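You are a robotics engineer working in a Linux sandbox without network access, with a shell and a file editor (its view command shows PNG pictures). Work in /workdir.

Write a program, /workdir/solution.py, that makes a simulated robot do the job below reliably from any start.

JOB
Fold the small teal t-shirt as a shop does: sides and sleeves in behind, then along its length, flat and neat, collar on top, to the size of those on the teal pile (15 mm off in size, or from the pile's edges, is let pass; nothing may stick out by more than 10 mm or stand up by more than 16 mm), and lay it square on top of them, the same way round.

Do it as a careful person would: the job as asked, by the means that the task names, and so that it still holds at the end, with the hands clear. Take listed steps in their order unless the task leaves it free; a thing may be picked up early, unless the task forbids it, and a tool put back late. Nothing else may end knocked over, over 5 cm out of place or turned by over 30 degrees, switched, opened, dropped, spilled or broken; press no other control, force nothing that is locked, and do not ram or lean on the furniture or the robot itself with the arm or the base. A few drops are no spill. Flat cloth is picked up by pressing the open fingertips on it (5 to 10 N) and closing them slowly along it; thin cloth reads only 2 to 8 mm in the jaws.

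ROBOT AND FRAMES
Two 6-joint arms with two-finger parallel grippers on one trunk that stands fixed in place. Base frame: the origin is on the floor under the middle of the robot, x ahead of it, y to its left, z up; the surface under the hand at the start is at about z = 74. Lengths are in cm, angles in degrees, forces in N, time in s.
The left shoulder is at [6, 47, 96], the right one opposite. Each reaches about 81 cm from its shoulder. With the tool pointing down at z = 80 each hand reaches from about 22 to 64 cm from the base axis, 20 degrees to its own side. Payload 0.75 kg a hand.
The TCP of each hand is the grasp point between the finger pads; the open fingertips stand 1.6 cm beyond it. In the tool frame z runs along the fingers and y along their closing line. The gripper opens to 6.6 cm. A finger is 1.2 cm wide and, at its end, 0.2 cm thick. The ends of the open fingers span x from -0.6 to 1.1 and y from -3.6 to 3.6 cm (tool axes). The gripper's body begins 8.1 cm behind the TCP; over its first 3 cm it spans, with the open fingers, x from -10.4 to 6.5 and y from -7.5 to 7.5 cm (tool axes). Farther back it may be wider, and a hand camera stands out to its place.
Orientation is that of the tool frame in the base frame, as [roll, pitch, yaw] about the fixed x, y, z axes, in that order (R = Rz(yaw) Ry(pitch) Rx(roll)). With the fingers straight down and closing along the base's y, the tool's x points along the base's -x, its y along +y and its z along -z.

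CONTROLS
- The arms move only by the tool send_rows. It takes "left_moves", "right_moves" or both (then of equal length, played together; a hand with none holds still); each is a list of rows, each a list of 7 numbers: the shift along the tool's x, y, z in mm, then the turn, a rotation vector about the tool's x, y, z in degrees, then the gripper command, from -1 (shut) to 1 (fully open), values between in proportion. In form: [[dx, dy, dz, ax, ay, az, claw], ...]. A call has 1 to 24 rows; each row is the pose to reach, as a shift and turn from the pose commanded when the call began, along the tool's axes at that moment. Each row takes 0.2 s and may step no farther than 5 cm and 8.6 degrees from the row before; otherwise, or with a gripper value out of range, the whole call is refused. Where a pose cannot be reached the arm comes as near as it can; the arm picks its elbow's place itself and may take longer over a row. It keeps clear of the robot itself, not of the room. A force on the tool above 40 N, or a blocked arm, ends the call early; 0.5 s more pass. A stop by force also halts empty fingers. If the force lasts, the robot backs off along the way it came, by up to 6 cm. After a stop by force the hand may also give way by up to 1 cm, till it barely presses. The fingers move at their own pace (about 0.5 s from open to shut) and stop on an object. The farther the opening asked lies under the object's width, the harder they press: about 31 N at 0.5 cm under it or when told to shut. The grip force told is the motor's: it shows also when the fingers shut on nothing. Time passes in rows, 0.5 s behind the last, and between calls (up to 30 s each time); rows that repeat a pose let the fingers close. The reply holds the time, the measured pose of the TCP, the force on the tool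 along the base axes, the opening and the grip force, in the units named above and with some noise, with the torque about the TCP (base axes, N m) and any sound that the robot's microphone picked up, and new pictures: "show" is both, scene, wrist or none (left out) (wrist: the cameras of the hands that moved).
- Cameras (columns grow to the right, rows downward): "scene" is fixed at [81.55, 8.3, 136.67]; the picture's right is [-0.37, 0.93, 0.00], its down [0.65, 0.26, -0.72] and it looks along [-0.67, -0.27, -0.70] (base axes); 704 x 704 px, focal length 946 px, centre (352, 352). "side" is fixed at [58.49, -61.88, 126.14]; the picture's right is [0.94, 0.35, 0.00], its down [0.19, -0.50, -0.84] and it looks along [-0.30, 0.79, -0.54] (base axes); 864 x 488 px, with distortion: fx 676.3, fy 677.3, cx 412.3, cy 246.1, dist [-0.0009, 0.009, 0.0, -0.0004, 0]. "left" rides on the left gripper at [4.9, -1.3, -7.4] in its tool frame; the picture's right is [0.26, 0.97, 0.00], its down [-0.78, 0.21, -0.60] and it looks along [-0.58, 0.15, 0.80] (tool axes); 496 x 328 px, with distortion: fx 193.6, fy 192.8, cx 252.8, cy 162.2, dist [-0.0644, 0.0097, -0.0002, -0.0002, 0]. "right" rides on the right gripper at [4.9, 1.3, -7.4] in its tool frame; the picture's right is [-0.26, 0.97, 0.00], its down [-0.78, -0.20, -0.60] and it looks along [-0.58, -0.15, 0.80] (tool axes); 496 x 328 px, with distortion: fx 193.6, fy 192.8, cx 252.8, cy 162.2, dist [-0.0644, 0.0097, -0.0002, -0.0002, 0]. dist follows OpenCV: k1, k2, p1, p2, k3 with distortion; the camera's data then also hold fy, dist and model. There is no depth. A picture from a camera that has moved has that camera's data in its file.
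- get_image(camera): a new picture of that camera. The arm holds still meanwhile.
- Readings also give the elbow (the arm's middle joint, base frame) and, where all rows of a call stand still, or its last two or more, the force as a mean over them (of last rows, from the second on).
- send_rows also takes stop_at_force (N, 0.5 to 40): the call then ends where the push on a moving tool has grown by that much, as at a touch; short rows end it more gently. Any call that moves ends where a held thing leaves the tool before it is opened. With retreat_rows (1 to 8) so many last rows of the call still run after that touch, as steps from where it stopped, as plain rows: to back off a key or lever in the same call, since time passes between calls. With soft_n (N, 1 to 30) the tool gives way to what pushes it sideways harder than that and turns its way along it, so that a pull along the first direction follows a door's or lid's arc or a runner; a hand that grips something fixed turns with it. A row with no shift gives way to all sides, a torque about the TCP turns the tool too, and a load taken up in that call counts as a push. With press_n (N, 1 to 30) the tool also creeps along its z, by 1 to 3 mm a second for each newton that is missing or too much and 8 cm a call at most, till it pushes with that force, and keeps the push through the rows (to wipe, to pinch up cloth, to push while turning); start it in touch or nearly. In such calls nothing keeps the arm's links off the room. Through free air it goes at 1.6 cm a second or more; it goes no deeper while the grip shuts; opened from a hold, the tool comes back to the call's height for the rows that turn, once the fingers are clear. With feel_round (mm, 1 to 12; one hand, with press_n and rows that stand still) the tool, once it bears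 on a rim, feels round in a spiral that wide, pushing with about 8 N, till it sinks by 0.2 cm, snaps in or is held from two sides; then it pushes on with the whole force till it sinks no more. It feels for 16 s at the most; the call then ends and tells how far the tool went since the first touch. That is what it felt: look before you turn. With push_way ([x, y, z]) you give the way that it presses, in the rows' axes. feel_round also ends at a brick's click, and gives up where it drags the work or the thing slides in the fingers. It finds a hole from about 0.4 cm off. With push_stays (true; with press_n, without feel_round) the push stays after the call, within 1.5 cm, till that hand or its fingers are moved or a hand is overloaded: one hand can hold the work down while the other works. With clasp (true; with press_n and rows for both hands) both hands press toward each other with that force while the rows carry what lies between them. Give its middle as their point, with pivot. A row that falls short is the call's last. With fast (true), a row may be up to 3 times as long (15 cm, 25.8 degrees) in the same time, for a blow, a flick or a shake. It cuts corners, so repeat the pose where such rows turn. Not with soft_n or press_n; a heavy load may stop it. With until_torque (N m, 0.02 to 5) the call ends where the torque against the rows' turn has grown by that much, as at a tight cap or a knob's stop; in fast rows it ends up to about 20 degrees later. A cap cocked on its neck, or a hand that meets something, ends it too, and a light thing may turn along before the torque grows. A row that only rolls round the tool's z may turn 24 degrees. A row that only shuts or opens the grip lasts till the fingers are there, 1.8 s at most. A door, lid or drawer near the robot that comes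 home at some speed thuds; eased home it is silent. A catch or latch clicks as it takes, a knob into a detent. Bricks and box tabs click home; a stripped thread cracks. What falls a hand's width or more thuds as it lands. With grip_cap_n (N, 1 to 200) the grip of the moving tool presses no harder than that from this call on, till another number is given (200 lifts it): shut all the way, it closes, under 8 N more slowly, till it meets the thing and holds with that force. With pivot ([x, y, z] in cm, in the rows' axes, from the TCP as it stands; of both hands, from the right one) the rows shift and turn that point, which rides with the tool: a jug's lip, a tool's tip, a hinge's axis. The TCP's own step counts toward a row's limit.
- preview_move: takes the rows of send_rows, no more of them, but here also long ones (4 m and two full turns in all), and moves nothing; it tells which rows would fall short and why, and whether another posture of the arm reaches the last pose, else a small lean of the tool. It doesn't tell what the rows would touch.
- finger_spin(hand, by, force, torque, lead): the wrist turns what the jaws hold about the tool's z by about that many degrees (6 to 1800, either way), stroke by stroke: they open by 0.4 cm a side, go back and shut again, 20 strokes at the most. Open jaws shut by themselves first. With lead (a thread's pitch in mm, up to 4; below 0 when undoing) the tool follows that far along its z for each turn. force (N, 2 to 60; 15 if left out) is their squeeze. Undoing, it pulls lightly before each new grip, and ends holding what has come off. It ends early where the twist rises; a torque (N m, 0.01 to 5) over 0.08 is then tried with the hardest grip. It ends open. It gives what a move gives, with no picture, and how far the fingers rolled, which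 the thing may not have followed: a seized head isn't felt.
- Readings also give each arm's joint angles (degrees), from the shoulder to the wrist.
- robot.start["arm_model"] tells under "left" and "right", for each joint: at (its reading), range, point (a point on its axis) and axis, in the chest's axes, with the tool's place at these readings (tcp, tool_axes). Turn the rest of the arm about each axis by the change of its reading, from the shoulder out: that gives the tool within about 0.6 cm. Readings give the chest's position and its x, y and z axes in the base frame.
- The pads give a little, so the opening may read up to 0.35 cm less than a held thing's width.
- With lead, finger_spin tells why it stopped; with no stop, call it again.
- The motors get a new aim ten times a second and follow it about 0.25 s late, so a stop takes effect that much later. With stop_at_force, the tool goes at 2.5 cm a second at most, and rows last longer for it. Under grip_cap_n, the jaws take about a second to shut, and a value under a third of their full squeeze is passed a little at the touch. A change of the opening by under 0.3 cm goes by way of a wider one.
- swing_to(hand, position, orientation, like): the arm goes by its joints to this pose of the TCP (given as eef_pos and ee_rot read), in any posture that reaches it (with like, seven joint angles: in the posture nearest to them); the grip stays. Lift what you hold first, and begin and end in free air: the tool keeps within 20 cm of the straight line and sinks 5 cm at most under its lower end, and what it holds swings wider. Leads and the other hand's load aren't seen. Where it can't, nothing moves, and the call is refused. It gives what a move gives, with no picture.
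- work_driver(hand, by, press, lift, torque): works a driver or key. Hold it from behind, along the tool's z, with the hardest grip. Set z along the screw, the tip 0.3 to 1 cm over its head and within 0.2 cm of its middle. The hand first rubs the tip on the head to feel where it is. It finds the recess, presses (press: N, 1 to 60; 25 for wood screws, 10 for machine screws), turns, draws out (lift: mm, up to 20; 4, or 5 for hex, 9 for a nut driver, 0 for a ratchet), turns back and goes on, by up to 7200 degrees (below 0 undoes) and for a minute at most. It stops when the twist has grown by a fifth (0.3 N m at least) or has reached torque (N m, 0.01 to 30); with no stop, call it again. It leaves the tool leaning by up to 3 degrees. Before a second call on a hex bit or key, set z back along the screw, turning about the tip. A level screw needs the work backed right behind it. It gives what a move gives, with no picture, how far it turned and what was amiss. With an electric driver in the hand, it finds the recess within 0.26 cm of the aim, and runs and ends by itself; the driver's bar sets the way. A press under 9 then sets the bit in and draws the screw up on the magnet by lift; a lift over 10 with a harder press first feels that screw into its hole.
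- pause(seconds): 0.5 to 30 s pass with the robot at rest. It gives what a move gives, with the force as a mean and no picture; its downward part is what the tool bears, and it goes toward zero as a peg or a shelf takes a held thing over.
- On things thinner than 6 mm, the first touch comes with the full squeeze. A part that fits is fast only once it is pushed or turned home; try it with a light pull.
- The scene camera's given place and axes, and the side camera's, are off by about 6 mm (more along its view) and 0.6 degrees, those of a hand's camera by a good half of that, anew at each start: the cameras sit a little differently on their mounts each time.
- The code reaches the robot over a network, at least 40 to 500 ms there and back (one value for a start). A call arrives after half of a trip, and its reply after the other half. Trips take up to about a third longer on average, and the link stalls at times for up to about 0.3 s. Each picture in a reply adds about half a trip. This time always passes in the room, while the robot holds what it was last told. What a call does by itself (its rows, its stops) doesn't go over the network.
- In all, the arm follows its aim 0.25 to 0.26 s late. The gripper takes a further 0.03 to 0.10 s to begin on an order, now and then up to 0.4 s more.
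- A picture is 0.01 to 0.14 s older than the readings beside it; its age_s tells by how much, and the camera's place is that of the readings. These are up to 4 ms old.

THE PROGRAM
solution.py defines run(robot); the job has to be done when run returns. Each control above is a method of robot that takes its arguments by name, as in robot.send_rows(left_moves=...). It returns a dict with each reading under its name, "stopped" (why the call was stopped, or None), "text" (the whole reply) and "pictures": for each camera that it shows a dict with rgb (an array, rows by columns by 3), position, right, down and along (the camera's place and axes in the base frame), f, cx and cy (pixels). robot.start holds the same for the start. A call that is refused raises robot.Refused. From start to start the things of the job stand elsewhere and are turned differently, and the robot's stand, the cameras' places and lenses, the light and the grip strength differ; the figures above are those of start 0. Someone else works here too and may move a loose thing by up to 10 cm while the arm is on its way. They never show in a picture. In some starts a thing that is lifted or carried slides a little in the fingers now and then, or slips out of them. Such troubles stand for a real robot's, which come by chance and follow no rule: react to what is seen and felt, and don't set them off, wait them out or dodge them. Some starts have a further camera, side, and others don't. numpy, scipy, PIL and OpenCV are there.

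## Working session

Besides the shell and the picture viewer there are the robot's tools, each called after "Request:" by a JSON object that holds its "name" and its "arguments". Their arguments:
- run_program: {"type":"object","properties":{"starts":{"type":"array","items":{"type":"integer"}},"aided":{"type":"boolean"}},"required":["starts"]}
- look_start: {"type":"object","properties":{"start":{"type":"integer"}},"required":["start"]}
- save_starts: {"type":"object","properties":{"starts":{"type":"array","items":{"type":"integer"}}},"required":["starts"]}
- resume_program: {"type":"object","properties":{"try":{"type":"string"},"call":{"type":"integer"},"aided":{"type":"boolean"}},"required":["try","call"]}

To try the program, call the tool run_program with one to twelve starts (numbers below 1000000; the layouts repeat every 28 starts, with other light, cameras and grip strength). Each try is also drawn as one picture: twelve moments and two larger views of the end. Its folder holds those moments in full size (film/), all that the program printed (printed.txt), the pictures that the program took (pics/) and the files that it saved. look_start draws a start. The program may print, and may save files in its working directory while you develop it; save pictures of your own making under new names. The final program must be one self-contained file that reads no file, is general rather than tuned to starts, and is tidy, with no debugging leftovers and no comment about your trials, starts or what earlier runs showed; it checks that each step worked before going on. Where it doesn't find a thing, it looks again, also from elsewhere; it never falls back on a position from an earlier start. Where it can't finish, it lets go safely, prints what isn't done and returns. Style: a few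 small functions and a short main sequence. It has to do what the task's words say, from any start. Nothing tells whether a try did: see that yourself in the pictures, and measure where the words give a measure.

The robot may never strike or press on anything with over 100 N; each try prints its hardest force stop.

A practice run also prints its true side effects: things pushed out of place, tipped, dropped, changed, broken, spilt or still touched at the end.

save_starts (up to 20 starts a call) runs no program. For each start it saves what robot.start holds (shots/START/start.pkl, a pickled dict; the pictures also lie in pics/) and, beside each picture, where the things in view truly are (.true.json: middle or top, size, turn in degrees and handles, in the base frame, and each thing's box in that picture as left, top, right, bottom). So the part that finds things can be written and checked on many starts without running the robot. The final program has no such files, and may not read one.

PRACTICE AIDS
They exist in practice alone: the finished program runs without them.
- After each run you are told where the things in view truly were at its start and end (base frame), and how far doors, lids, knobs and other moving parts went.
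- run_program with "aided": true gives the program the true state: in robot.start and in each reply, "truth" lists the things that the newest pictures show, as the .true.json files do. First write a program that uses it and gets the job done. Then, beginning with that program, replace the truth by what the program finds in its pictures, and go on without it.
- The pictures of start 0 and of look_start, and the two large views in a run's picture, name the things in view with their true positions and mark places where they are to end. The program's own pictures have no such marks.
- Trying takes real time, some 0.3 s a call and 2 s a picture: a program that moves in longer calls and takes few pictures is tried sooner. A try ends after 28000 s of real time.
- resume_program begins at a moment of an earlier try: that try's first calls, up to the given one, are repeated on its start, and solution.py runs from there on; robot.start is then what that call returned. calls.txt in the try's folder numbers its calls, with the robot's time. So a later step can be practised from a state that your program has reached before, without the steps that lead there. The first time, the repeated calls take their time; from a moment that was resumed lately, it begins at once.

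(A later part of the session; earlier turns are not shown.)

```bash
cd /workdir && cat dev/steps.py
```

```text
# ---------------------------------------------------------------- finding things

# Where the left hand looks from (x, y, z, yaw, lean ahead, lean aside); the right hand mirrors it.
SURVEY = [(36, 12, 106, 0, -10, 0), (33, 2, 96, 75, 0, 0), (52, 4, 92, 50, 0, -25), (48, 13, 86, 10, -5, 0),
          (38, 24, 94, -45, 25, 0), (29, 8, 87, -70, 0, 0), (42, 4, 94, -160, 0, 0), (44, 10, 100, -90, 0, 0)]
OVERVIEWS = [[(35, 11, 98, 75, -10, 0), (53, 11, 95, 75, -12, 0)],
             [(45, 14, 102, 20, -10, 0), (30, 14, 100, 20, -5, 0)]]
PARK = (38, 32, 100, -30, 0, 0)
NEAREST = 27.3  # at a smaller x, a hand meets the robot's body


def posed(name, spec):
    x, y, z, yaw, ahead, aside = spec
    return np.array([x, SIDE[name] * y, z], float), pointing(SIDE[name] * yaw, ahead, SIDE[name] * aside), OPEN


def park(hands):
    hands.go({name: [posed(name, PARK)] for name in SIDE})


def shirt_outline(x):
    """x: the frame at the middle of the hem, then for each folded side, right first, its width at hem and shoulder."""
    left, right = (np.array([(0, fold[0], 0.6), (41.75 - 0.416 * fold[1], fold[1], 0.5)] + HALF_SHIRT[7:]
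                            if len(fold) else HALF_SHIRT) for fold in (x[5:7], x[3:5]))
    return place(x, np.vstack([left, right[::-1] * [1, -1, 1]]))


def packet_outline(x):
    """x: the frame at the middle of the folded shirt, half its length, and half its width at fold and collar."""
    return place(x, mirrored([(-x[3], x[4], 1), (x[3], x[5], 0.8)]))


def pile_outline(x):
    return place(x, mirrored(HALF_PILE))


def stacked_outline(x):
    """x: as for packet_outline, of the shirt on the pile."""
    return place(x, mirrored([(-x[3], x[4], 7), (x[3] - 2.1, x[5], 7.7), (x[3] - 1.2, 6.4, 7.7), (x[3], 5, 7.3),
                              (x[3] - 1.3, 2.2, 7.3)]))


def survey(hands):
    """Find the flat shirt, and learn from its outline how far the arms are off their readings."""
    for _ in range(3):
        park(hands)
        views = []
        for name in SIDE:
            for spec in SURVEY + [PARK]:
                hands.move({name: [posed(name, spec)] * 2})
                views.append(hands.look(name))
        frame = search(views, shirt_outline, np.array([25.0, 0, 0]), 30, range(-180, 180, 4))
        frame, misses = calibrate(hands, views, frame)
        note("survey", frame, np.array(misses), hands["left"].error, hands["right"].error)
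        if np.percentile(misses, 80, method="lower") < 1:
            return frame
        for arm in hands.arms.values():
            arm.error = 0 * arm.error
    raise Trouble("no flat teal shirt was found")


def look_over_table(hands, _, attempt):
    views = []
    for spec in OVERVIEWS[attempt]:
        hands.move({name: [posed(name, spec)] * 2 for name in SIDE})
        views += [hands.look(name) for name in SIDE]
    return views


def look_over_pile(hands, frame, attempt):
    views = []
    for ahead, aside, yaw in ((6, 0, -70), (0, -6, -10), (0, 6, 20), (-6, 0, 90)):
        rot = pointing(yaw + 30 * attempt, -12)
        camera = np.array([max(frame[0] + ahead, NEAREST), frame[1] + aside, TABLE + 30 + 2 * attempt])
        hands.move({"right": [(camera + rot @ (TIP - RIGHT_CAMERA), rot, OPEN)] * 2})
        views.append(hands.look("right"))
    return views


def locate(hands, what, shape, guess, look=look_over_table, reach=12, turns=(0,)):
    """The numbers x with which shape(x) fits the thing near the guess; looks again from elsewhere if it fits poorly."""
    x = guess = np.array(guess, float)
    views, spread = [], np.r_[5, 5, 10, np.full(len(x) - 3, 2.5)]
    mark(hands, "ov " + tagged(what, x))
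    for attempt, least in enumerate((0.8, 0.55)):
        views += look(hands, x, attempt)
        starts = [search(views, shape, guess, reach + 8 * attempt, range(angle - 21, angle + 22, 3)) for angle in turns]
        fits = [fit_outline(views, shape, start, spread) for start in starts]
        x, share = max(fits, key=lambda fit: fit[1])
        note("fit", tagged(what, x), x, np.array([f[1] for f in fits]), "guess", guess[:3], "start", starts[0][:3])
        if share > least:
            mark(hands, "fit " + tagged(what, x), outline=shape(x), x=x)
            return x
    raise Trouble(f"the {what} is not to be seen in its proper shape")


# ---------------------------------------------------------------- handling

def raised(stop, height):
    return (stop[0] + UP * height, *stop[1:])


def heading(yaw):
    return turn(UP * yaw)[:, 0]


def is_near(frame, goal, leeway):
    return np.all(np.abs(frame[:3] - goal) < leeway)


def drag(hands, start, goal, contacts):
    """Press the fingertips on the cloth, slide it to the goal, then turn it; gives the frame that the hands got to.

    A contact is a stop in the cloth's frame.
    """
    def stop(name, frame):
        spot, rot, opening = contacts[name]
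        tip = place(frame, spot)
        return tip, hands[name].lean_to_reach(tip - 2 * UP, turn(UP * frame[2]) @ rot, level=True), opening

    ways = {name: [stop(name, frame) for frame in (start, np.r_[goal[:2], start[2]], goal)] for name in contacts}
    hands.go({name: [raised(way[0], height) for height in (10, 4, 0.8)] for name, way in ways.items()})
    hands.move({name: [(*hands[name].tip(), way[0][2])] * 6 for name, way in ways.items()}, press_n=3)
    hands.move({name: [(np.r_[tip[:2], hands[name].tip()[0][2]], rot, opening) for tip, rot, opening in way[1:]]
                for name, way in ways.items()}, speed=5, press_n=3)
    mark(hands, "dragged")
    left = hands["left"]
    yaw = start[2] + left.yaw_at(*left.tip()) - left.yaw_at(*ways["left"][0][:2])
    reached = np.r_[place((*left.tip()[0][:2], yaw), -np.array(contacts["left"][0]))[:2], yaw]
    hands.go({name: [(hands[name].tip()[0] + (0, aside * SIDE[name], height), hands[name].tip()[1], way[0][2])
                     for aside, height in ((0, 2), (0, 6), (9, 13))] for name, way in ways.items()})
    return reached


def pat(hands, frame, height, spots):
    """Press the cloth flat with both hands; a spot is (along it, to either side of its middle, opening)."""
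    for along, across, opening in spots:
        stops = {name: (place(frame, (along, side * across, height)), pointing(frame[2] - 90 * side, 42), opening)
                 for name, side in SIDE.items()}
        hands.go({name: [raised(stop, 4), stop] for name, stop in stops.items()}, 12)
        hands.move({name: [(*hands[name].tip(), opening)] * 7 for name in SIDE},
                   press_n=3, push_way=(-UP @ pointing(0, 42)).tolist())
        mark(hands, "pat")
        hands.go({name: [raised(stop, 4)] for name, stop in stops.items()}, 10)
        mark(hands, "patup", "left")


class Grip:
    """A pinch at the cloth's edge: one fingertip stands bite inside it, the other comes over the table from outside.

    The hand has the heading yaw; outside is to its left if side is 1, and to its right if it is -1.
    It leans ahead by lean, and dips its outer finger by dip. With all layers in the jaws, they read more than least.
    The hand follows the edge only as far as it lies more than leeway from where it is expected.
    """

    def __init__(self, arm, edge, yaw, side, bite, least=0.12, lean=0.0, dip=2.5, leeway=0.0):
        self.arm, self.name, self.edge, self.side = arm, arm.name, edge, side
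        self.bite, self.least, self.dip, self.leeway = bite, least, dip, leeway
        self.rot, self.ahead, self.out = pointing(yaw, lean), heading(yaw), heading(yaw + 90 * side)

    def spot(self):
        """Where the inner fingertip stands."""
        return np.r_[(self.edge - self.out * self.bite)[:2], TABLE]

    def stop(self):
        span = self.bite + 1.3
        away = (self.edge - self.arm.points[1]) * [1, 1, 0]
        tip = self.spot() + self.out * span / 2 - 0.25 * away / np.linalg.norm(away)
        rot = self.rot
        for spot in (tip - UP, self.spot()):
            rot = self.arm.lean_to_reach(spot, rot, level=True)
        return tip, turn(-self.ahead * self.side * self.dip) @ rot, span

    def hover(self):
        return (*raised(self.stop(), 8)[:2], OPEN)

    def find_edge(self, view):
        steps = np.arange(-3.5, 3.5, 0.05)
        lines = self.edge + steps[:, None, None] * self.out + np.linspace(-0.4, 0.4, 5)[:, None] * self.ahead
        shift = steps[np.cumsum(view.cloth(lines).sum(1)).argmax()]
        note("edge shift", shift)
        if abs(shift) > 3:
            raise Moved("the shirt does not stay where it was seen")
        self.edge = self.edge + (shift - np.clip(shift, -self.leeway, self.leeway)) * self.out

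    def holds(self):
        return 0.07 < self.arm.gap < 1.8


def pinch(hands, grip):
    """Gather the cloth against the inner fingertip; bite deeper if the fingers get too little of it."""
    name, arm = grip.name, grip.arm
    for attempt in range(4):
        if arm.tip()[0][2] < TABLE + 3:
            hands.move({name: [(*raised(arm.tip(), 1), 0)] * 2})
            release(hands, {name: grip.out})
        hands.go({name: [grip.hover()] * 2})
        mark(hands, "hover " + name)
        grip.find_edge(hands.look(name))
        hands.go({name: [raised(grip.stop(), height) for height in (5, 3, grip.edge[2] - TABLE + 0.6)]}, 10)
        hands.press(name, 4, [arm.opening] * 6)
        mark(hands, "pressed " + name, name)
        for _ in range(3):
            steps = list(np.linspace(arm.gap, 0, int(arm.gap / 0.32) + 1)[1:]) + [0, 0]
            if not hands.press(name, 4, steps, -0.65 * grip.side * arm.gap):
                break
        mark(hands, "pinched " + name, name)
        if grip.holds() and (arm.gap >= grip.least or attempt > 1):
            return
        grip.bite += 0.4
    raise Trouble(f"the {name} hand gets no hold of the cloth")


def follow(hands, grips, stop, points, speed=10):
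    """Take the hands through stop(grip, *point) for all points, going on after a halt; tells if they still hold."""
    for _ in range(4):
        ways = {grip.name: [stop(grip, *point) for point in points] for grip in grips}
        halted = hands.move(ways, speed)
        held = all(grip.holds() for grip in grips)
        if not halted or not held:
            return held
        nearest = np.argmin([np.linalg.norm(tip - grips[0].arm.tip()[0]) for tip, _, _ in ways[grips[0].name]])
        points = points[min(nearest + 1, len(points) - 1):]
    raise Trouble(f"the hands keep being halted ({halted})")


def lift(hands, grips, stop, points):
    """Pinch and raise the cloth; if a hand loses it, lay it back and take hold again."""
    for _ in range(3):
        for grip in grips:
            if not grip.holds():
                pinch(hands, grip)
        if follow(hands, grips, stop, points):
            return
        hands.move({grip.name: [(grip.spot() + UP * (0.8 if grip.holds() else 5), grip.stop()[1], 0)]
                    for grip in grips}, 10)
        for grip in grips:
            grip.bite += 0 if grip.holds() else 0.4
    raise Trouble("the cloth keeps slipping from the fingers")


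def carry(hands, grips, stop, points, speed=10):
    if not follow(hands, grips, stop, points, speed):
        raise Trouble("the cloth slipped from the fingers")


def release(hands, outs, opening=2.6):
    """Open the fingers and brush the pinched edge out flat, each hand in its direction."""
    hands.go({name: [(hands[name].goal[0] + out * far + UP * high, hands[name].goal[1], opening)
                     for far, high in ((0.2, 0.1), (0.9, 0.3), (2.9, 1.1), (3, 6))] for name, out in outs.items()}, 7)


def let_go(hands):
    """Lower what the hands hold, open them and take them clear."""
    ways = {}
    for name, arm in hands.arms.items():
        tip, rot = arm.tip()
        if arm.opening == 0:
            tip[2] = min(tip[2], TABLE + PILE_HEIGHT + 4)
        ways[name] = [(tip, rot, arm.opening)] + [(tip + UP * height, rot, 4) for height in (0, 0, 1, 8)]
    with suppress(Trouble):
        hands.move(ways, 8)
        park(hands)


# ---------------------------------------------------------------- folding

WORK_PLACE = np.array([26.9, 0.6, 0.0])  # frame of the shirt at which both hands reach its hem and its sleeves
PACKET_PLACE = np.array([38.0, 11.0, 180.0])
HALF_WIDTH = 8.6


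def slide_shirt(hands, shirt):
    """Draw the shirt to the work place by its leading edge, so that it stays smooth: first sideways, then lengthways."""
    for attempt in range(6):
        if is_near(shirt, WORK_PLACE, np.array([1.0, 1.6, 3.0]) * (1 + 0.12 * attempt)):
            return shirt
        goal = WORK_PLACE + [0.6, 0, 0]  # pressing fingertips give way a little toward the robot
        way, flat = goal[:2] - shirt[:2], len(shirt) == 3
        if flat and abs(way[1]) < 5:
            along = 22 + 10 * way[0] / max(4, np.linalg.norm(way))
            contacts = {name: ((along, 13 * side, 0.1), pointing(-40 * side), 4) for name, side in SIDE.items()}
        else:
            side = 1 if way[1] > 0 else -1
            far, near = ("left", "right")[::side]
            contacts = {far: ((31, side * (14 if flat else 5), 0.1), pointing(-60 * side), 4),
                        near: ((10, side * (10 if flat else 3), 0.1), pointing(80 * side), 4)}
            if flat and abs(way[0]) > 0.6 * abs(way[1]):
                goal = np.r_[shirt[0], goal[1:]]
        shirt = locate(hands, "shirt", shirt_outline, np.r_[drag(hands, shirt, goal, contacts), shirt[3:]])
    raise Trouble("the shirt does not slide to where both hands reach it")


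def check_sizes(found, wanted):
    if np.abs(found[3:] - wanted).max() > 3:
        raise Trouble("a fold has not come to lie where it should")
    return found


def fold_side(hands, shirt, side):
    """Fold one side in, with one hand at its cuff and the other at the corner of the hem.

    The hem goes in farther than the sleeve, as it spreads again when the shirt is turned over.
    """
    far, near = ("left", "right")[::side]
    yaw, inward = shirt[2], heading(shirt[2] - 90 * side)
    cuff = Grip(hands[far], place(shirt, (27.5, 22.7 * side, 0.3)), yaw + 32 * side, side, P["sb"])
    from_hem = max(P["hu"], NEAREST + 0.6 - place(shirt, (0, 15.15 * side, 0))[0])
    hem = Grip(hands[near], place(shirt, (from_hem, 15.15 * side, 0.3)), yaw + 30 * side, side, P["hb"], dip=P["hdip"])

    def stop(grip, share, up):
        crease = place(shirt, (0, side * (P["hfold"] if grip is hem else P["cfold"]), 0))
        reach = (crease - grip.spot()) @ inward
        tip = grip.spot() + inward * 2 * share * reach + UP * (0.3 + up * reach)
        if grip is hem:
            tilt = turn([P["roll"] * side * share, 0, 0]) @ turn(UP * -33 * side * share)
            return tip + UP * 0.7 * share, tilt @ grip.stop()[1], 0
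        return tip + UP * (P["lay"] + 0.4 * side) * share, pointing(yaw + 32 * side * (1 - 2 * share)), 0

    hands.go({far: [raised(cuff.hover(), 6), cuff.hover()],
              near: [(np.array([33, -10 * side, 92]), *hem.hover()[1:]), hem.hover()]})
    lift(hands, [cuff, hem], stop, [(0.1, 0.35), (0.3, 0.65), (0.5, 0.76)])
    follow(hands, [cuff, hem], stop, [(0.725, 0.42), (0.9, 0.08), (1, 0)])
    mark(hands, "laid", "left", "right")
    release(hands, {far: heading(yaw - 125 * side), near: inward})
    hands.go({name: [(hands[name].goal[0] + [0, 20 * own, 8], pointing(0), OPEN)] for name, own in SIDE.items()})
    return check_sizes(locate(hands, "shirt", shirt_outline, np.r_[shirt, HALF_WIDTH, HALF_WIDTH]), HALF_WIDTH)


def fold_length(hands, strip):
    """Flatten the side folds, then lay the hem on the collar, holding it by both corners."""
    yaw, ahead = strip[2], heading(strip[2])
    widths = {"right": strip[3:5], "left": strip[5:7]}
    grips = [Grip(hands[name], place(strip, (0, side * (widths[name][0] - P["lin"]), 0.4)), yaw - 120 * side, -side,
                  P["lb"], least=0.17, lean=38, dip=3) for name, side in SIDE.items()]
    hem_middle, shoulder_middle = (widths["left"] - widths["right"]) / 2
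    skew = heading(yaw + 90) * (shoulder_middle - hem_middle + P["lv"])

    def stop(grip, share, up):
        reach = (place(strip, (P["uf"], 0, 0)) - grip.spot()) @ ahead
        tip = grip.spot() + share * (2 * reach * ahead + skew + UP * 2.2) + UP * up * reach
        return tip, turn(UP * -60 * grip.side * share) @ grip.stop()[1], 0

    beside = {name: [posed(name, (50, 18, 92, -40, 10, 0))] for name in SIDE}
    hands.go(beside)
    pat(hands, strip, 1.2, P["spats"])
    hands.go({grip.name: [(grip.hover()[0] + [4, 6 * SIDE[grip.name], 2], *grip.hover()[1:]), grip.hover()]
              for grip in grips})
    lift(hands, grips, stop, [(0.05, 0.2), (0.25, 0.55), (0.5, 0.85)])
    follow(hands, grips, stop, [(0.65, 0.8), (0.825, 0.45), (0.94, 0.17), (1, 0)])
    mark(hands, "laid3", "left", "right")
    release(hands, {name: heading(yaw + 30 * side) for name, side in SIDE.items()})
    hands.go(beside)
    middle, size = place(strip, (30, shoulder_middle, 0)), [9.8, HALF_WIDTH, HALF_WIDTH]
    return check_sizes(locate(hands, "folded shirt", packet_outline, [*middle[:2], yaw, *size]), size)


def turn_packet(hands, packet):
    """Slide the folded shirt round till its fold lies ahead, so that turning it over brings the collar ahead."""
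    for _ in range(5):
        if is_near(packet, PACKET_PLACE, (2, 2, 7)):
            return packet
        goal = np.r_[PACKET_PLACE[:2], packet[2] + np.clip(PACKET_PLACE[2] - packet[2], -110, 110)]
        park(hands)
        reached = drag(hands, packet, goal, {"left": (UP * 1.5, pointing(-50 - packet[2]), OPEN)})
        packet = locate(hands, "folded shirt", packet_outline, np.r_[reached, packet[3:]])
    raise Trouble("the folded shirt does not slide round")


# ---------------------------------------------------------------- stacking

def find_pile(hands):
    """Search the table to the right of the work place for the pile, turned any way."""
    park(hands)
    return locate(hands, "pile", pile_outline, [38, -43, 0], look_over_pile, 22, range(-135, 181, 45))


def travel(pile, goal):
    """How far the pile goes toward its collar and to its left, and how far it turns, on an arc to the goal."""
    return turn(-UP * (pile[2] + goal[2]) / 2) @ (goal[:3] - pile[:3])


def shared_place(pile):
    """The frame within reach of both hands to which the pile is shoved most easily."""
    places = [np.array([x, -17.0, yaw]) for x in range(35, 43) for yaw in range(-8, 21, 2)]
    return min(places, key=lambda goal: abs(travel(pile, goal)[0]) + 0.3 * abs(goal[0] - 38) + 0.05 * abs(goal[2] - 8))


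def shove(hands, pile, goal):
    """Push the lowest shirt of the pile from its side along an arc, allowing for the fingers' slip along that side."""
    arm = hands["right"]
    forward, leftward, angle = travel(pile, goal)
    side, slip = -np.sign(leftward), np.clip(0.5 * forward, -3, 3)
    along = np.clip((53 * np.radians(angle) + 9 * side * forward) / leftward - slip / 2, -3.5, 3)
    along = max(along, NEAREST - place(pile, (0, 12 * side, 0))[0])
    way = []
    for t in np.linspace(-3 / abs(leftward), 1, 7):
        chord = turn(UP * angle * (t - 1) / 2) @ (goal - pile[:3]) * np.sinc(t * angle / 360) / np.sinc(angle / 360)
        frame = pile[:3] + t * np.r_[chord[:2], angle]
        tip = place(frame, (along + t * slip, 9 * side, 1))
        way.append((tip, arm.lean_to_reach(tip, pointing(frame[2] - 90 * side, 40), level=True), OPEN))
    if not hands.move({"right": [raised(way[0], height) for height in (15, 3, 1, 0)]}):
        hands.move({"right": way[1:]}, 6)
    mark(hands, "shoved", "side")
    note("along", along, "goal", goal)
    tip, rot = arm.tip()
    hands.go({"right": [(tip + 2 * heading(goal[2] + 90 * side) + UP * height, rot, OPEN) for height in (1, 15)]})


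def move_pile(hands, pile, goal, shape, leeway):
    """Shove the pile till it is near the goal; a miss along its length takes a stroke aside and one back."""
    for _ in range(4):
        if is_near(pile, goal, leeway):
            return pile
        forward, leftward, _ = travel(pile, goal)
        aside = np.r_[place(goal, (0, 12 * np.sign(-30 - goal[1]), 0))[:2], goal[2]]
        aim = goal if abs(leftward) > max(2, 2 * abs(forward)) else aside
        shove(hands, pile, aim)
        pile = locate(hands, "pile", shape, np.r_[aim, pile[3:]], look_over_pile)
    raise Trouble("the pile does not slide")


def stack(hands, packet, pile):
    """Lift the folded shirt by its fold, lay it on the pile the other side up, and pat it flat."""
    edge = np.r_[place(packet, (0.3 - packet[3], 0, 0))[:2], packet[2] - 180]
    grips = [Grip(hands[name], place(edge, (0, P["tv"] * side, 1)), edge[2] - 90 * side, side,
                  P["tb"], least=0.42, lean=30, dip=4, leeway=1) for name, side in SIDE.items()]

    def stop(grip, frame, along, height, pitch=0):
        rot = turn(UP * frame[2]) @ turn([0, -pitch, 0]) @ pointing(-90 * grip.side, 30)
        if frame is pile:
            return place(pile, (along + grip.bite, P["tv"] * grip.side, PILE_HEIGHT + height)), rot, 0
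        return place(edge, (along - grip.bite, P["tv"] * grip.side, height)), rot, 0

    mark(hands, "ready", x=packet, pile=pile)
    hands.go({grip.name: [raised(grip.hover(), 8), grip.hover()] for grip in grips})
    lift(hands, grips, stop, [(edge, -1, 3), (edge, -6, 8)])
    carry(hands, grips, stop, [(edge, -10, 15), (edge, -10, 25), (pile, 9, 22)])
    mark(hands, "hung", "side", "left", "right")
    carry(hands, grips, stop, [(pile, 8, 17.8), (pile, 6, 15.8), (pile, 1, 12.8)], 8)
    follow(hands, grips, stop, [(pile, -4, 8.2, 8), (pile, -8, 4.3, 8), (pile, P["end"], 1.8, 8)], 7)
    mark(hands, "placed", "side", "left", "right")
    release(hands, {name: -heading(pile[2]) for name in SIDE}, 3.5)
    mark(hands, "poured", "left")
    pat(hands, pile, PILE_HEIGHT + 1.8, P["pats"])
    mark(hands, "patted", "right")
    park(hands)
    return locate(hands, "shirt on the pile", stacked_outline, np.r_[pile, 10, 8, 9], look_over_pile)


def check_square(top, pile):
    forward, leftward, angle = travel(pile, top)
    off = max(abs(forward) + abs(top[3] - 10), abs(leftward) + abs(max(top[4:]) - 9))
    if off > 1.5 or abs(angle) > 8:
        print(f"Not done: the shirt lies {off:.1f} cm off the pile's edges and {abs(angle):.0f} degrees askew.")


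# ---------------------------------------------------------------- the job

def fetch_shirt(hands, shirt):
    return slide_shirt(hands, locate(hands, "shirt", shirt_outline, shirt))


def fetch_packet(hands, packet):
    return turn_packet(hands, locate(hands, "folded shirt", packet_outline, packet))


def persist(hands, step, fetch, cloth, *more):
    """Do the step; if the cloth turns out to have been moved, fetch it back and begin the step again."""
    for _ in range(2):
        try:
            return step(hands, cloth, *more)
        except Moved:
            let_go(hands)
            cloth = fetch(hands, cloth)
    return step(hands, cloth, *more)


def fold_shirt(hands):
    shirt = slide_shirt(hands, survey(hands))
    for side in (-1, 1):
        shirt = persist(hands, fold_side, fetch_shirt, shirt, side)
    return turn_packet(hands, persist(hands, fold_length, fetch_shirt, shirt))


def put_on_pile(hands, packet):
    """Only one hand reaches the pile, so it is slid to where both do, and back afterwards."""
    home = find_pile(hands)
    pile = move_pile(hands, home, shared_place(home), pile_outline, (2.2, 2.2, 10))
    top = persist(hands, stack, fetch_packet, packet, pile)
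    check_square(top, pile)
    move_pile(hands, np.r_[pile, top[3:]], home, stacked_outline, (3.5, 2.5, 20))


def run(robot):
    hands = Hands(robot)
    left_to_do = "folding the shirt and laying it on the pile"
    try:
        packet = fold_shirt(hands)
        left_to_do = "laying the shirt on the pile, with the pile in its place"
        put_on_pile(hands, packet)
        park(hands)
        mark(hands, "done", "side", "scene")
    except (Trouble, robot.Refused) as trouble:
        print(f"Not done: {left_to_do}; {trouble}.")
        let_go(hands)
```

```bash
cd /workdir && cat dev/harness.py dev/v22.py dev/v23.py tools/build.py
```

```text
# ---------------------------------------------------------------- practice harness
import pickle, time, traceback, base64
RESUME = None
KEYS = {0: [49.9, -12.0, 43.7, -49.2], 1: [42.5, -3.0, 34.5, -43.9], 2: [44.9, -7.0, 33.1, -36.4], 3: [44.9, -2.0, 35.8, -37.5], 4: [41.0, 2.0, 33.9, -37.0], 5: [44.9, 3.0, 44.8, -35.6], 6: [40.3, -1.3, 31.0, -42.5], 7: [44.9, -7.0, 40.0, -40.5], 8: [43.6, -1.8, 35.0, -37.4], 9: [39.9, -12.0, 34.9, -47.1], 10: [44.9, -2.0, 40.2, -38.5], 11: [40.7, 2.9, 29.6, -37.3], 12: [44.9, -2.0, 45.5, -37.9], 13: [44.9, -12.0, 44.8, -47.9], 14: [40.9, 4.0, 32.7, -37.7], 15: [45.1, -7.7, 42.1, -48.8], 16: [39.3, 1.5, 43.1, -39.7], 17: [39.6, -6.1, 35.9, -47.8], 18: [39.9, -7.0, 37.3, -43.3], 19: [39.9, -7.0, 30.1, -37.5], 20: [42.3, -2.2, 31.5, -41.1], 21: [39.9, -2.0, 36.7, -40.5], 22: [47.0, -10.9, 34.7, -52.2], 23: [47.4, 5.2, 39.6, -36.6], 24: [47.1, -8.6, 43.6, -45.5], 25: [49.9, -12.0, 50.4, -49.1], 26: [44.9, -2.0, 36.0, -37.2], 27: [39.9, -12.0, 32.7, -47.5]}
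VAR = {}
_print = print
def print(*a): note("PRINT", *a); _print(*a)
LOG, NOTES, T0 = [], [], time.time()
def note(*a):
    NOTES.append(f"[{len([l for l in LOG if l[0] == 'call'])} {time.time() - T0:.0f}s] " + " ".join(str(np.round(x, 2).tolist()) if isinstance(x, (np.ndarray, float)) else str(x) for x in a))
    open("notes.txt", "w").write("\n".join(NOTES) + "\n")
class Spy:
    def __init__(self, robot):
        self.robot, self.start, self.Refused = robot, robot.start, robot.Refused
        self.truth = robot.start.get("truth"); self.last = robot.start
    def __getattr__(self, name):
        def call(**kw):
            r = getattr(self.robot, name)(**kw)
            self.truth = r.get("truth") or self.truth
            if "clock" in r: self.last = r
            LOG.append(("call", name, kw, {k: v for k, v in r.items() if k != "pictures"}, time.time() - T0))
            if r["stopped"] or "short" in r["text"]: note("!!", r["stopped"], [l for l in r["text"].split("\n") if "short" in l])
            return r
        return call
def layout(robot):
    t = robot.start["truth"]
    return min(KEYS, key=lambda i: np.abs(np.array(KEYS[i]) - (t[0]["centre"][:2] + t[1]["centre"][:2])).sum())
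_look = Hands.look
def look_logged(self, name):
    v = _look(self, name); LOG.append(("view", name, {**v.picture, "rgb": cv2.imencode(".jpg", v.picture["rgb"], [1, 97, cv2.IMWRITE_JPEG_SAMPLING_FACTOR, cv2.IMWRITE_JPEG_SAMPLING_FACTOR_444])[1]}, v.q, None, None, len([l for l in LOG if l[0] == 'call']))); return v
Hands.look = look_logged
def mark(hands, tag, *cams, **state):
    LOG.append(("mark", tag))
    for c in cams:
        if c in SIDE: hands.look(c)
        else:
            try: hands.robot.get_image(camera=c)
            except hands.robot.Refused: pass
    r = hands.robot.last
    note(tag, "t", r.get("clock"), *[x for a in hands.arms.values() for x in (a.name[0], a.tip()[0], "err", a.tip()[0] - a.goal[0], "gap", a.gap, "Fz", r[a.name + "_wrist_force"][2])])
    for t in hands.robot.truth or []:
        if (cams or tag[:3] == "fit") and "neck" in t: note("      truth", t["own_corners"], t["neck"], t["top_z"])
    if tag in ("fit pile", "shoved", "placed", "nudged", "fit stack", "done"): note("      pile", [t["centre"] + [round(t["yaw"] + 90, 1)] for t in hands.robot.truth or [] if "neck" not in t])
    LOG.append(("state", tag, len([l for l in LOG if l[0] == 'call']), {n: dict(a.__dict__) for n, a in hands.arms.items()}, state))
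def dump(): pickle.dump(LOG, open("log.pkl", "wb"))
_run = run
def run(robot):
    if "truth" in robot.start: P.update(VAR.get(layout(robot), {}))
    note(P)
    try: _run(Spy(robot))
    except Exception: note(traceback.format_exc()); print(traceback.format_exc()[-300:])
    finally: note("end"); dump()
def DRY(robot):
    Grip.find_edge = lambda self, view: None
    real, t = search, robot.start["truth"][1]
    globals()["search"] = lambda views, shape, guess, reach, turns: real(views, shape, guess, reach, turns) if reach == 30 else np.r_[t["centre"][:2], t["yaw"] + 90] if reach == 22 else guess
def resumed(robot):
    hands = Hands.__new__(Hands); hands.robot = robot; hands.arms = {}
    for n, d in RESUME[1].items():
        hands.arms[n] = Arm.__new__(Arm); hands.arms[n].__dict__.update(d)
    return hands
def profile(hands, frame, base, tag):
    hands.move({n: [(place(frame, (0, s * v, base + h)), pointing(frame[2] - 90 * s, lean), OPEN) for v, h, lean in ((11, 10, 40), (14, 4, 58), (14, 4, 58))] for n, s in SIDE.items()})
    mark(hands, tag, "left", "right", "side", frame=frame, base=base)
    hands.move({n: [(place(frame, (-4, s * 11, base + 9)), pointing(frame[2] - 90 * s, 40), OPEN)] for n, s in SIDE.items()})
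def tagged(what, x):
    if what == "shirt": return {3: "shirt", 5: "side-1", 7: "side1"}[len(x)]
    return {"folded shirt": "packet" if abs(x[2]) < 40 else "turned", "shirt on the pile": "stack"}.get(what, what)
P = dict(cfold=9.9, hfold=9.2, roll=22, sb=1.6, hu=1.7, hb=1.75, lay=1.7, lin=1.1, lb=1.8, uf=20.55, tv=6, tb=3.5, end=-10, hdip=4.5, lv=0.35,
         spats=[(11.5, 7, 5), (3.5, 6.8, 4)],
         pats=[(-7.3, 7, 2), (-7.3, 3.2, 2), (-1.5, 6.7, 4), (5, 6.7, 3.5), (5, 3.2, 3.5), (-1, 3.2, 4)])
W = dict(cfold=9.9, hfold=9.2); D = dict(hdip=4.5); B = dict(qz=0.6, qv=9.2); T = dict(qalong=[4, -4.5])
VAR = {27: {**W, **D}, 15: {**W, **D, **B}, 24: {**D}, 20: {**D, **B}, 4: {**W, **D, **T}, 22: {**W, **D, **B},
       13: {**W, **D}, 12: {**W, **T, "hdip": 6}, 11: {**B, "hdip": 6}, 19: {**W, "hdip": 6}, 23: {**W, **B, "hdip": 6}, 7: {**W, "hdip": 3.5, "hb": 1.9}}
def nudge(hands, pile, kind, way):
    H = PILE_HEIGHT
    if kind[0] == "2": cs = {n: ((5, 5 * s), pointing(pile[2] - 90 * s, 42), 4) for n, s in SIDE.items()}; pw = (-UP @ pointing(0, 42)).tolist()
    elif kind[0] == "c": cs = {"right": ((7.3, 0), pointing(pile[2]), 5)}; pw = [0, 0, 1]
    else: cs = {"right": ((3.5, 0), pointing(pile[2]), OPEN)}; pw = [0, 0, 1]
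    def st(n, t, z):
        (u, v), rot, o = cs[n]; R = turn(UP * t * way * 3.5)
        return place(pile, R @ [u + 10, v, z] - [10, 0, 0]), R @ rot, o
    hands.go({n: [st(n, 0, H + 9), st(n, 0, H + 5), st(n, 0, H + 1.8)] for n in cs}, 12)
    hands.move({n: [(*hands[n].tip(), cs[n][2])] * 7 for n in cs}, press_n=1.5 if kind[1] == "l" else 3, push_way=pw)
    z = {n: hands[n].tip()[0][2] - TABLE for n in cs}
    note("pressed at", [round(v - H, 2) for v in z.values()])
    if kind[1] == "p": hands.move({n: [st(n, 1, z[n])] * 2 for n in cs}, 3, press_n=3, push_way=pw)
    elif kind[1] == "l": hands.move({n: [st(n, 1, z[n])] * 2 for n in cs}, 3, press_n=1, push_way=pw)
    else: hands.move({n: [st(n, 0, z[n] + 0.35)] * 2 + [st(n, 1, z[n] + 0.35)] * 2 for n in cs}, 3)
    note("nudge", kind, way)
    mark(hands, "nudging", "right")
    hands.go({n: [st(n, 1, H + 3), st(n, 1, H + 9)] for n in cs}, 10)
    mark(hands, "nudged", "right")
    park(hands)
def put_on_pile(hands, packet):
    home = find_pile(hands)
    pile = move_pile(hands, home, shared_place(home), pile_outline, (2.2, 2.2, 10))
    top = persist(hands, stack, fetch_packet, packet, pile)
    t = [x for x in hands.robot.truth if "neck" in x][0]
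    way = -2 * np.sign((np.array(t["neck"]) - place(pile, (0, 0, 0))) @ heading(pile[2] + 90))
    for i, kind in enumerate(P["kinds"]):
        nudge(hands, pile, kind, way * (-1) ** i)
        locate(hands, "shirt on the pile", stacked_outline, np.r_[pile, 10, 8, 9], look_over_pile)
K = [["1p", "2u"], ["1u", "2p"], ["2p", "1l"], ["2u", "cp"], ["cp", "1u"], ["1l", "cu"]]
VAR = {s: dict(kinds=K[i % 6], tv=6.5 if i % 4 < 2 else 6) for i, s in enumerate([11, 27, 19, 6, 1, 2, 5, 14, 16, 17, 21, 26])}
"""build.py parts(comma, in dev/) [RUN_START tag] [k=v ...]: writes solution.py, with the program's state at that tag for resume_program."""
import sys,pickle,base64
args=[a for a in sys.argv[2:] if '=' not in a]; kv=[a for a in sys.argv[2:] if '=' in a]
src=''.join(open(f'/workdir/dev/{p}.py').read() for p in ['core','steps','harness']+sys.argv[1].split(','))
if args:
    log=pickle.load(open('/workdir/runs/'+args[0].replace('_','_start',1)+'/log.pkl','rb'))
    st=[l for l in log if l[0]=='state' and l[1]==args[1]][-1]
    src+=f'\nRESUME = pickle.loads(base64.b64decode({base64.b64encode(pickle.dumps((st[1],st[3],st[4])))!r}))\n'; print('resume at call',st[2]+len(open('/workdir/runs/'+args[0].replace('_','_start',1)+'/calls.txt').readlines())-sum(l[0]=='call' for l in log))
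src+=f'\nP.update({", ".join(kv)})\n'
open('/workdir/solution.py','w').write(src)
```

```bash
cd /workdir && cat tools/stackfit.py tools/skew.py tools/show.py; ls runs | tail -40
```

```text
import sys,numpy as np
sys.path[:0]=['/workdir/dev','/workdir/tools']
import core as C
from show import loadrun
np.set_printoptions(precision=1,suppress=True,linewidth=200,floatmode='fixed')
def shape(x):
    L,w0,w1=x[3:]
    return C.place(x,C.mirrored([(-L,w0,7),(L-2.1,w1,7.7),(L-1.2,6.4,7.7),(L,5,7.3),(L-1.3,2.2,7.3)]))
def extents(views,pile,z=7.0):
    s=np.arange(-14,14.01,0.1); g=np.stack(np.meshgrid(s,s,[z],indexing='ij'),-1)[:,:,0]
    seen=np.array([v.cloth(C.place(pile,g)) for v in views]); m=(seen.max(0)>0)&(seen.min(0)>=0)
    import cv2
    m=cv2.morphologyEx(m.astype(np.uint8),cv2.MORPH_OPEN,np.ones((3,3)))>0
    p=g[m]; return np.r_[-p[:,0].min()-9.95,p[:,0].max()-9.95,p[:,1].max()-9,-p[:,1].min()-9]
if __name__=='__main__':
  for s in sys.argv[2].split(','):
    try: V,S,F,log=loadrun(f'/workdir/runs/{sys.argv[1]}_start{s}' if '_' not in s else '/workdir/runs/'+s.replace('_','_start')); v=V['ov stack']
    except Exception: continue
    p=S['ready'][3]['pile'][:3]
    x,share=C.fit_outline(v,shape,np.r_[p,10,8,8.7],[5,5,10,2.5,2.5,2.5],(24,16,8,3))
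    print(s,len(v),C.turn(-C.UP*p[2])@(x[:3]-p),2*x[3:],round(share,2),'beyond fold,collar,left,right',extents(v,p))
"""skew.py RUN starts: neck and tips in the frame of the two hands from pinch to placement"""
import sys,pickle,numpy as np
sys.path[:0]=['/workdir/dev']
import core as C
np.set_printoptions(precision=1,suppress=True,linewidth=200)
for s in sys.argv[2].split(','):
    d=f'/workdir/runs/{sys.argv[1]}_start{s}' if '_' not in s else '/workdir/runs/'+s.replace('_','_start')
    log=pickle.load(open(d+'/log.pkl','rb')); on=False; truth=None; out=[]
    for l in log:
        if l[0]=='call' and l[3].get('truth'): truth=l[3]['truth']
        if l[0]=='state':
            if l[1]=='ready':
                on=True; pk=l[4]['x']; pile=l[4]['pile']; fr=np.r_[C.place(pk,(-pk[3],0,0))[:2],pk[2]-180]
            if on and l[1] in('ready','pressed left','pinched left','pressed right','pinched right','hung','placed','poured','nudging','nudged','patted'):
                arms={}
                for n in l[3]: arms[n]=C.Arm.__new__(C.Arm); arms[n].__dict__.update(l[3][n])
                f=pile if l[1] in('hung','placed','poured','nudging','nudged','patted') else fr
                loc=lambda p:(np.array(p)-[f[0],f[1],74])@C.turn(C.UP*f[2])
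                t=[x for x in truth if 'neck' in x]
                if not t: continue
                t=t[0]
                out.append(f"   {l[1]:14s} L{loc(arms['left'].tip()[0])} R{loc(arms['right'].tip()[0])} neck{loc(t['neck'])} mid{loc(t['centre'])} hem{loc(t['own_corners'][0])}{loc(t['own_corners'][1])}")
    print(s,'packet',pk,'pile',pile); print('\n'.join(o for o in out if len(sys.argv)<4 or any(k in o for k in sys.argv[3].split(','))))
"""show.py out cols width RUNPREFIX starts(comma) items...   item: ov:TAG (top-down mosaic) | TAG:cam[@x0,y0,x1,y1] | TAG:fix@x,y,z,r (best fixed camera, cropped round a point)"""
import sys,pickle,glob,json,os,numpy as np,cv2
sys.path[:0]=['/workdir/dev','/workdir/tools']
import core as C
from geo import proj,grid
def loadrun(d):
    log=pickle.load(open(d+'/log.pkl','rb')); st=[l for l in log if l[0]=='state'][-1][3]; arms={}
    for n in st: arms[n]=C.Arm.__new__(C.Arm); arms[n].__dict__.update(st[n])
    V={}; tag='start'; S={}; gaps={n:6.6 for n in arms}; n=0; start={}
    for l in log:
        if l[0]=='mark':
            tag=l[1]
            while tag in start: tag+='+'
            start[tag]=n
        if l[0]=='call':
            n+=1
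            if 'clock' in l[3]: gaps={h:l[3][h+'_finger_gap'] for h in arms}
        if l[0]=='state': S[tag]=(start[tag],l[2],l[3],l[4])
        if l[0]=='view': a=arms[l[1]]; a.q=l[3]; a.gap=gaps[l[1]]; V.setdefault(tag,[]).append(C.View(a,l[2] if l[2]['rgb'].ndim==3 else {**l[2],'rgb':cv2.imdecode(l[2]['rgb'],1)}))
    calls=[l for l in log if l[0]=='call']; F={}
    for cam in ('side','scene'):
        idx=[i+1 for i,l in enumerate(calls) if l[1]=='get_image' and l[2]['camera']==cam]; files=sorted(glob.glob(f'{d}/pics/*_{cam}.png'))[-len(idx):]
        for f,i in zip(files,idx):
            for t,s in S.items():
                if s[0]<i<=s[1]: F.setdefault(t,{})[cam]=f
    return V,S,F,log
def mosaic(views,x=(20,72),y=(-27,27),k=8,z=74.5,f=np.zeros(3)):
    X,Y=np.meshgrid(np.arange(x[1],x[0],-1/k),np.arange(y[1],y[0],-1/k),indexing='ij'); P=C.place(f,np.stack([X,Y,X*0+z-74],-1)); acc=0; W=1e-9
    for v in views:
        uv=v.pixels(P).astype(np.float32); ok=cv2.distanceTransform(np.pad(~np.isnan(v.red),1).astype(np.uint8),cv2.DIST_L2,3)[1:-1,1:-1].clip(0,15)
        pos,_=v.camera(); w=cv2.remap(ok,uv[...,0],uv[...,1],cv2.INTER_LINEAR)*((pos[2]-z)/np.linalg.norm(P-pos,axis=-1))**30
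        acc=acc+w[...,None]*cv2.remap(v.picture['rgb'],uv[...,0],uv[...,1],cv2.INTER_CUBIC); W=W+w
    return grid((acc/W[...,None]).astype(np.uint8),x,y,k)
if __name__=='__main__':
    out,cols,w,pre,starts=sys.argv[1],int(sys.argv[2]),int(sys.argv[3]),sys.argv[4],sys.argv[5]; ims=[]
    for s in starts.split(','):
        V,S,F,log=loadrun(f'/workdir/runs/{pre}_start{s}' if '_' not in s else '/workdir/runs/'+s.replace('_','_start'))
        for it in sys.argv[6:]:
            it,_,arg=it.partition('@'); arg=list(map(float,arg.split(','))) if arg else None; a,b=it.split(':')
            try:
                if a=='ov':
                    arg=arg or [20,72,-27,27,74.3]; k=w/(arg[3]-arg[2]); im=np.ascontiguousarray(mosaic(V[b],arg[0:2],arg[2:4],k,arg[4]))
                    st=S.get('fit'+b[2:],[0,0,0,{}])[3]; o=st.get('outline', C.place(st['fit'],C.mirrored(C.HALF_SHIRT)) if len(st.get('fit',''))==3 else None)
                    if o is not None and 'NOFIT' not in os.environ:
                        for p in C.along_outline(o,C.point_counts(o)//2+1)[0]: cv2.circle(im,(int((arg[3]-p[1])*k),int((arg[1]-p[0])*k)),1,(255,0,255),-1)
                elif a=='fr':
                    st=S.get('fit'+b[2:],[0,0,0,{}])[3]; f=S['ready'][3]['pile'] if 'stack' in b else st.get('x',np.array([26.5,0,0])); arg=arg or [-14,14,-14,14,7.3 if 'stack' in b else 1]; k=w/(arg[3]-arg[2])
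                    im=np.ascontiguousarray(mosaic(V[b],arg[0:2],arg[2:4],k,74+arg[4],f))
                    if 'stack' in b: cv2.rectangle(im,(int((arg[3]-9)*k),int((arg[1]-9.95)*k)),(int((arg[3]+9)*k),int((arg[1]+9.95)*k)),(255,0,255),1)
                elif b in('left','right'):
                    im=[v for v in V[a] if v.arm.name==b][0].picture['rgb']
                    if arg: c=list(map(int,arg)); im=im[c[1]:c[3],c[0]:c[2]]
                else:
                    best=None
                    for cam,f in F[a].items():
                        if b not in('fix',cam): continue
                        c=json.load(open(f[:-3]+'json')); im=cv2.imread(f)[...,::-1]; sc=0
                        if arg:
                            u=proj(c,np.array(arg[:3])); r=arg[3]*c['f']/np.linalg.norm(np.array(arg[:3])-c['position']); M=np.array([[w/2/r,0,w/2-u[0]*w/2/r],[0,w/2/r,w*.375-u[1]*w/2/r]])
                            im=cv2.warpAffine(np.ascontiguousarray(im),M,(w,int(w*.75)),flags=cv2.INTER_CUBIC); g=im.astype(float); sc=((g[...,1:].mean(-1)-g[...,0])/(g.sum(-1)+25)>0.09).mean()
                        if best is None or sc>best[0]: best=sc,im
                    im=best[1]
            except (KeyError,IndexError,TypeError): im=np.zeros((w//2,w,3),np.uint8)
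            im=cv2.resize(np.ascontiguousarray(im),(w,int(im.shape[0]*w/im.shape[1])),interpolation=cv2.INTER_AREA if w<im.shape[1] else cv2.INTER_CUBIC)
            im=(im*min(1.8,235/max(1,np.percentile(im[...,1],97)))).clip(0,255).astype(np.uint8)
            cv2.putText(im,f'{s} {it}',(22,24),0,0.45,(255,40,40),1); ims.append(im)
    rows=[]
    for i in range(0,len(ims),cols):
        r=ims[i:i+cols]; h=max(x.shape[0] for x in r)
        rows.append(np.hstack([np.pad(x,((0,h-x.shape[0]),(0,0),(0,0))) for x in r]+[np.zeros((h,w,3),np.uint8)]*(cols-len(r))))
    cv2.imwrite(out,np.vstack(rows)[...,::-1])
020_start27
020_start4
020_start6
020_start8
021_start0
021_start12
021_start13
021_start15
021_start20
021_start22
021_start24
021_start25
021_start27
021_start3
021_start4
021_start9
022_start108
022_start132
022_start144
022_start190
022_start209
022_start236
022_start263
022_start299
022_start331
022_start343
022_start55
022_start71
023_start375
023_start419
023_start439
023_start454
023_start477
023_start506
023_start537
023_start574
023_start604
023_start633
023_start665
023_start698
```

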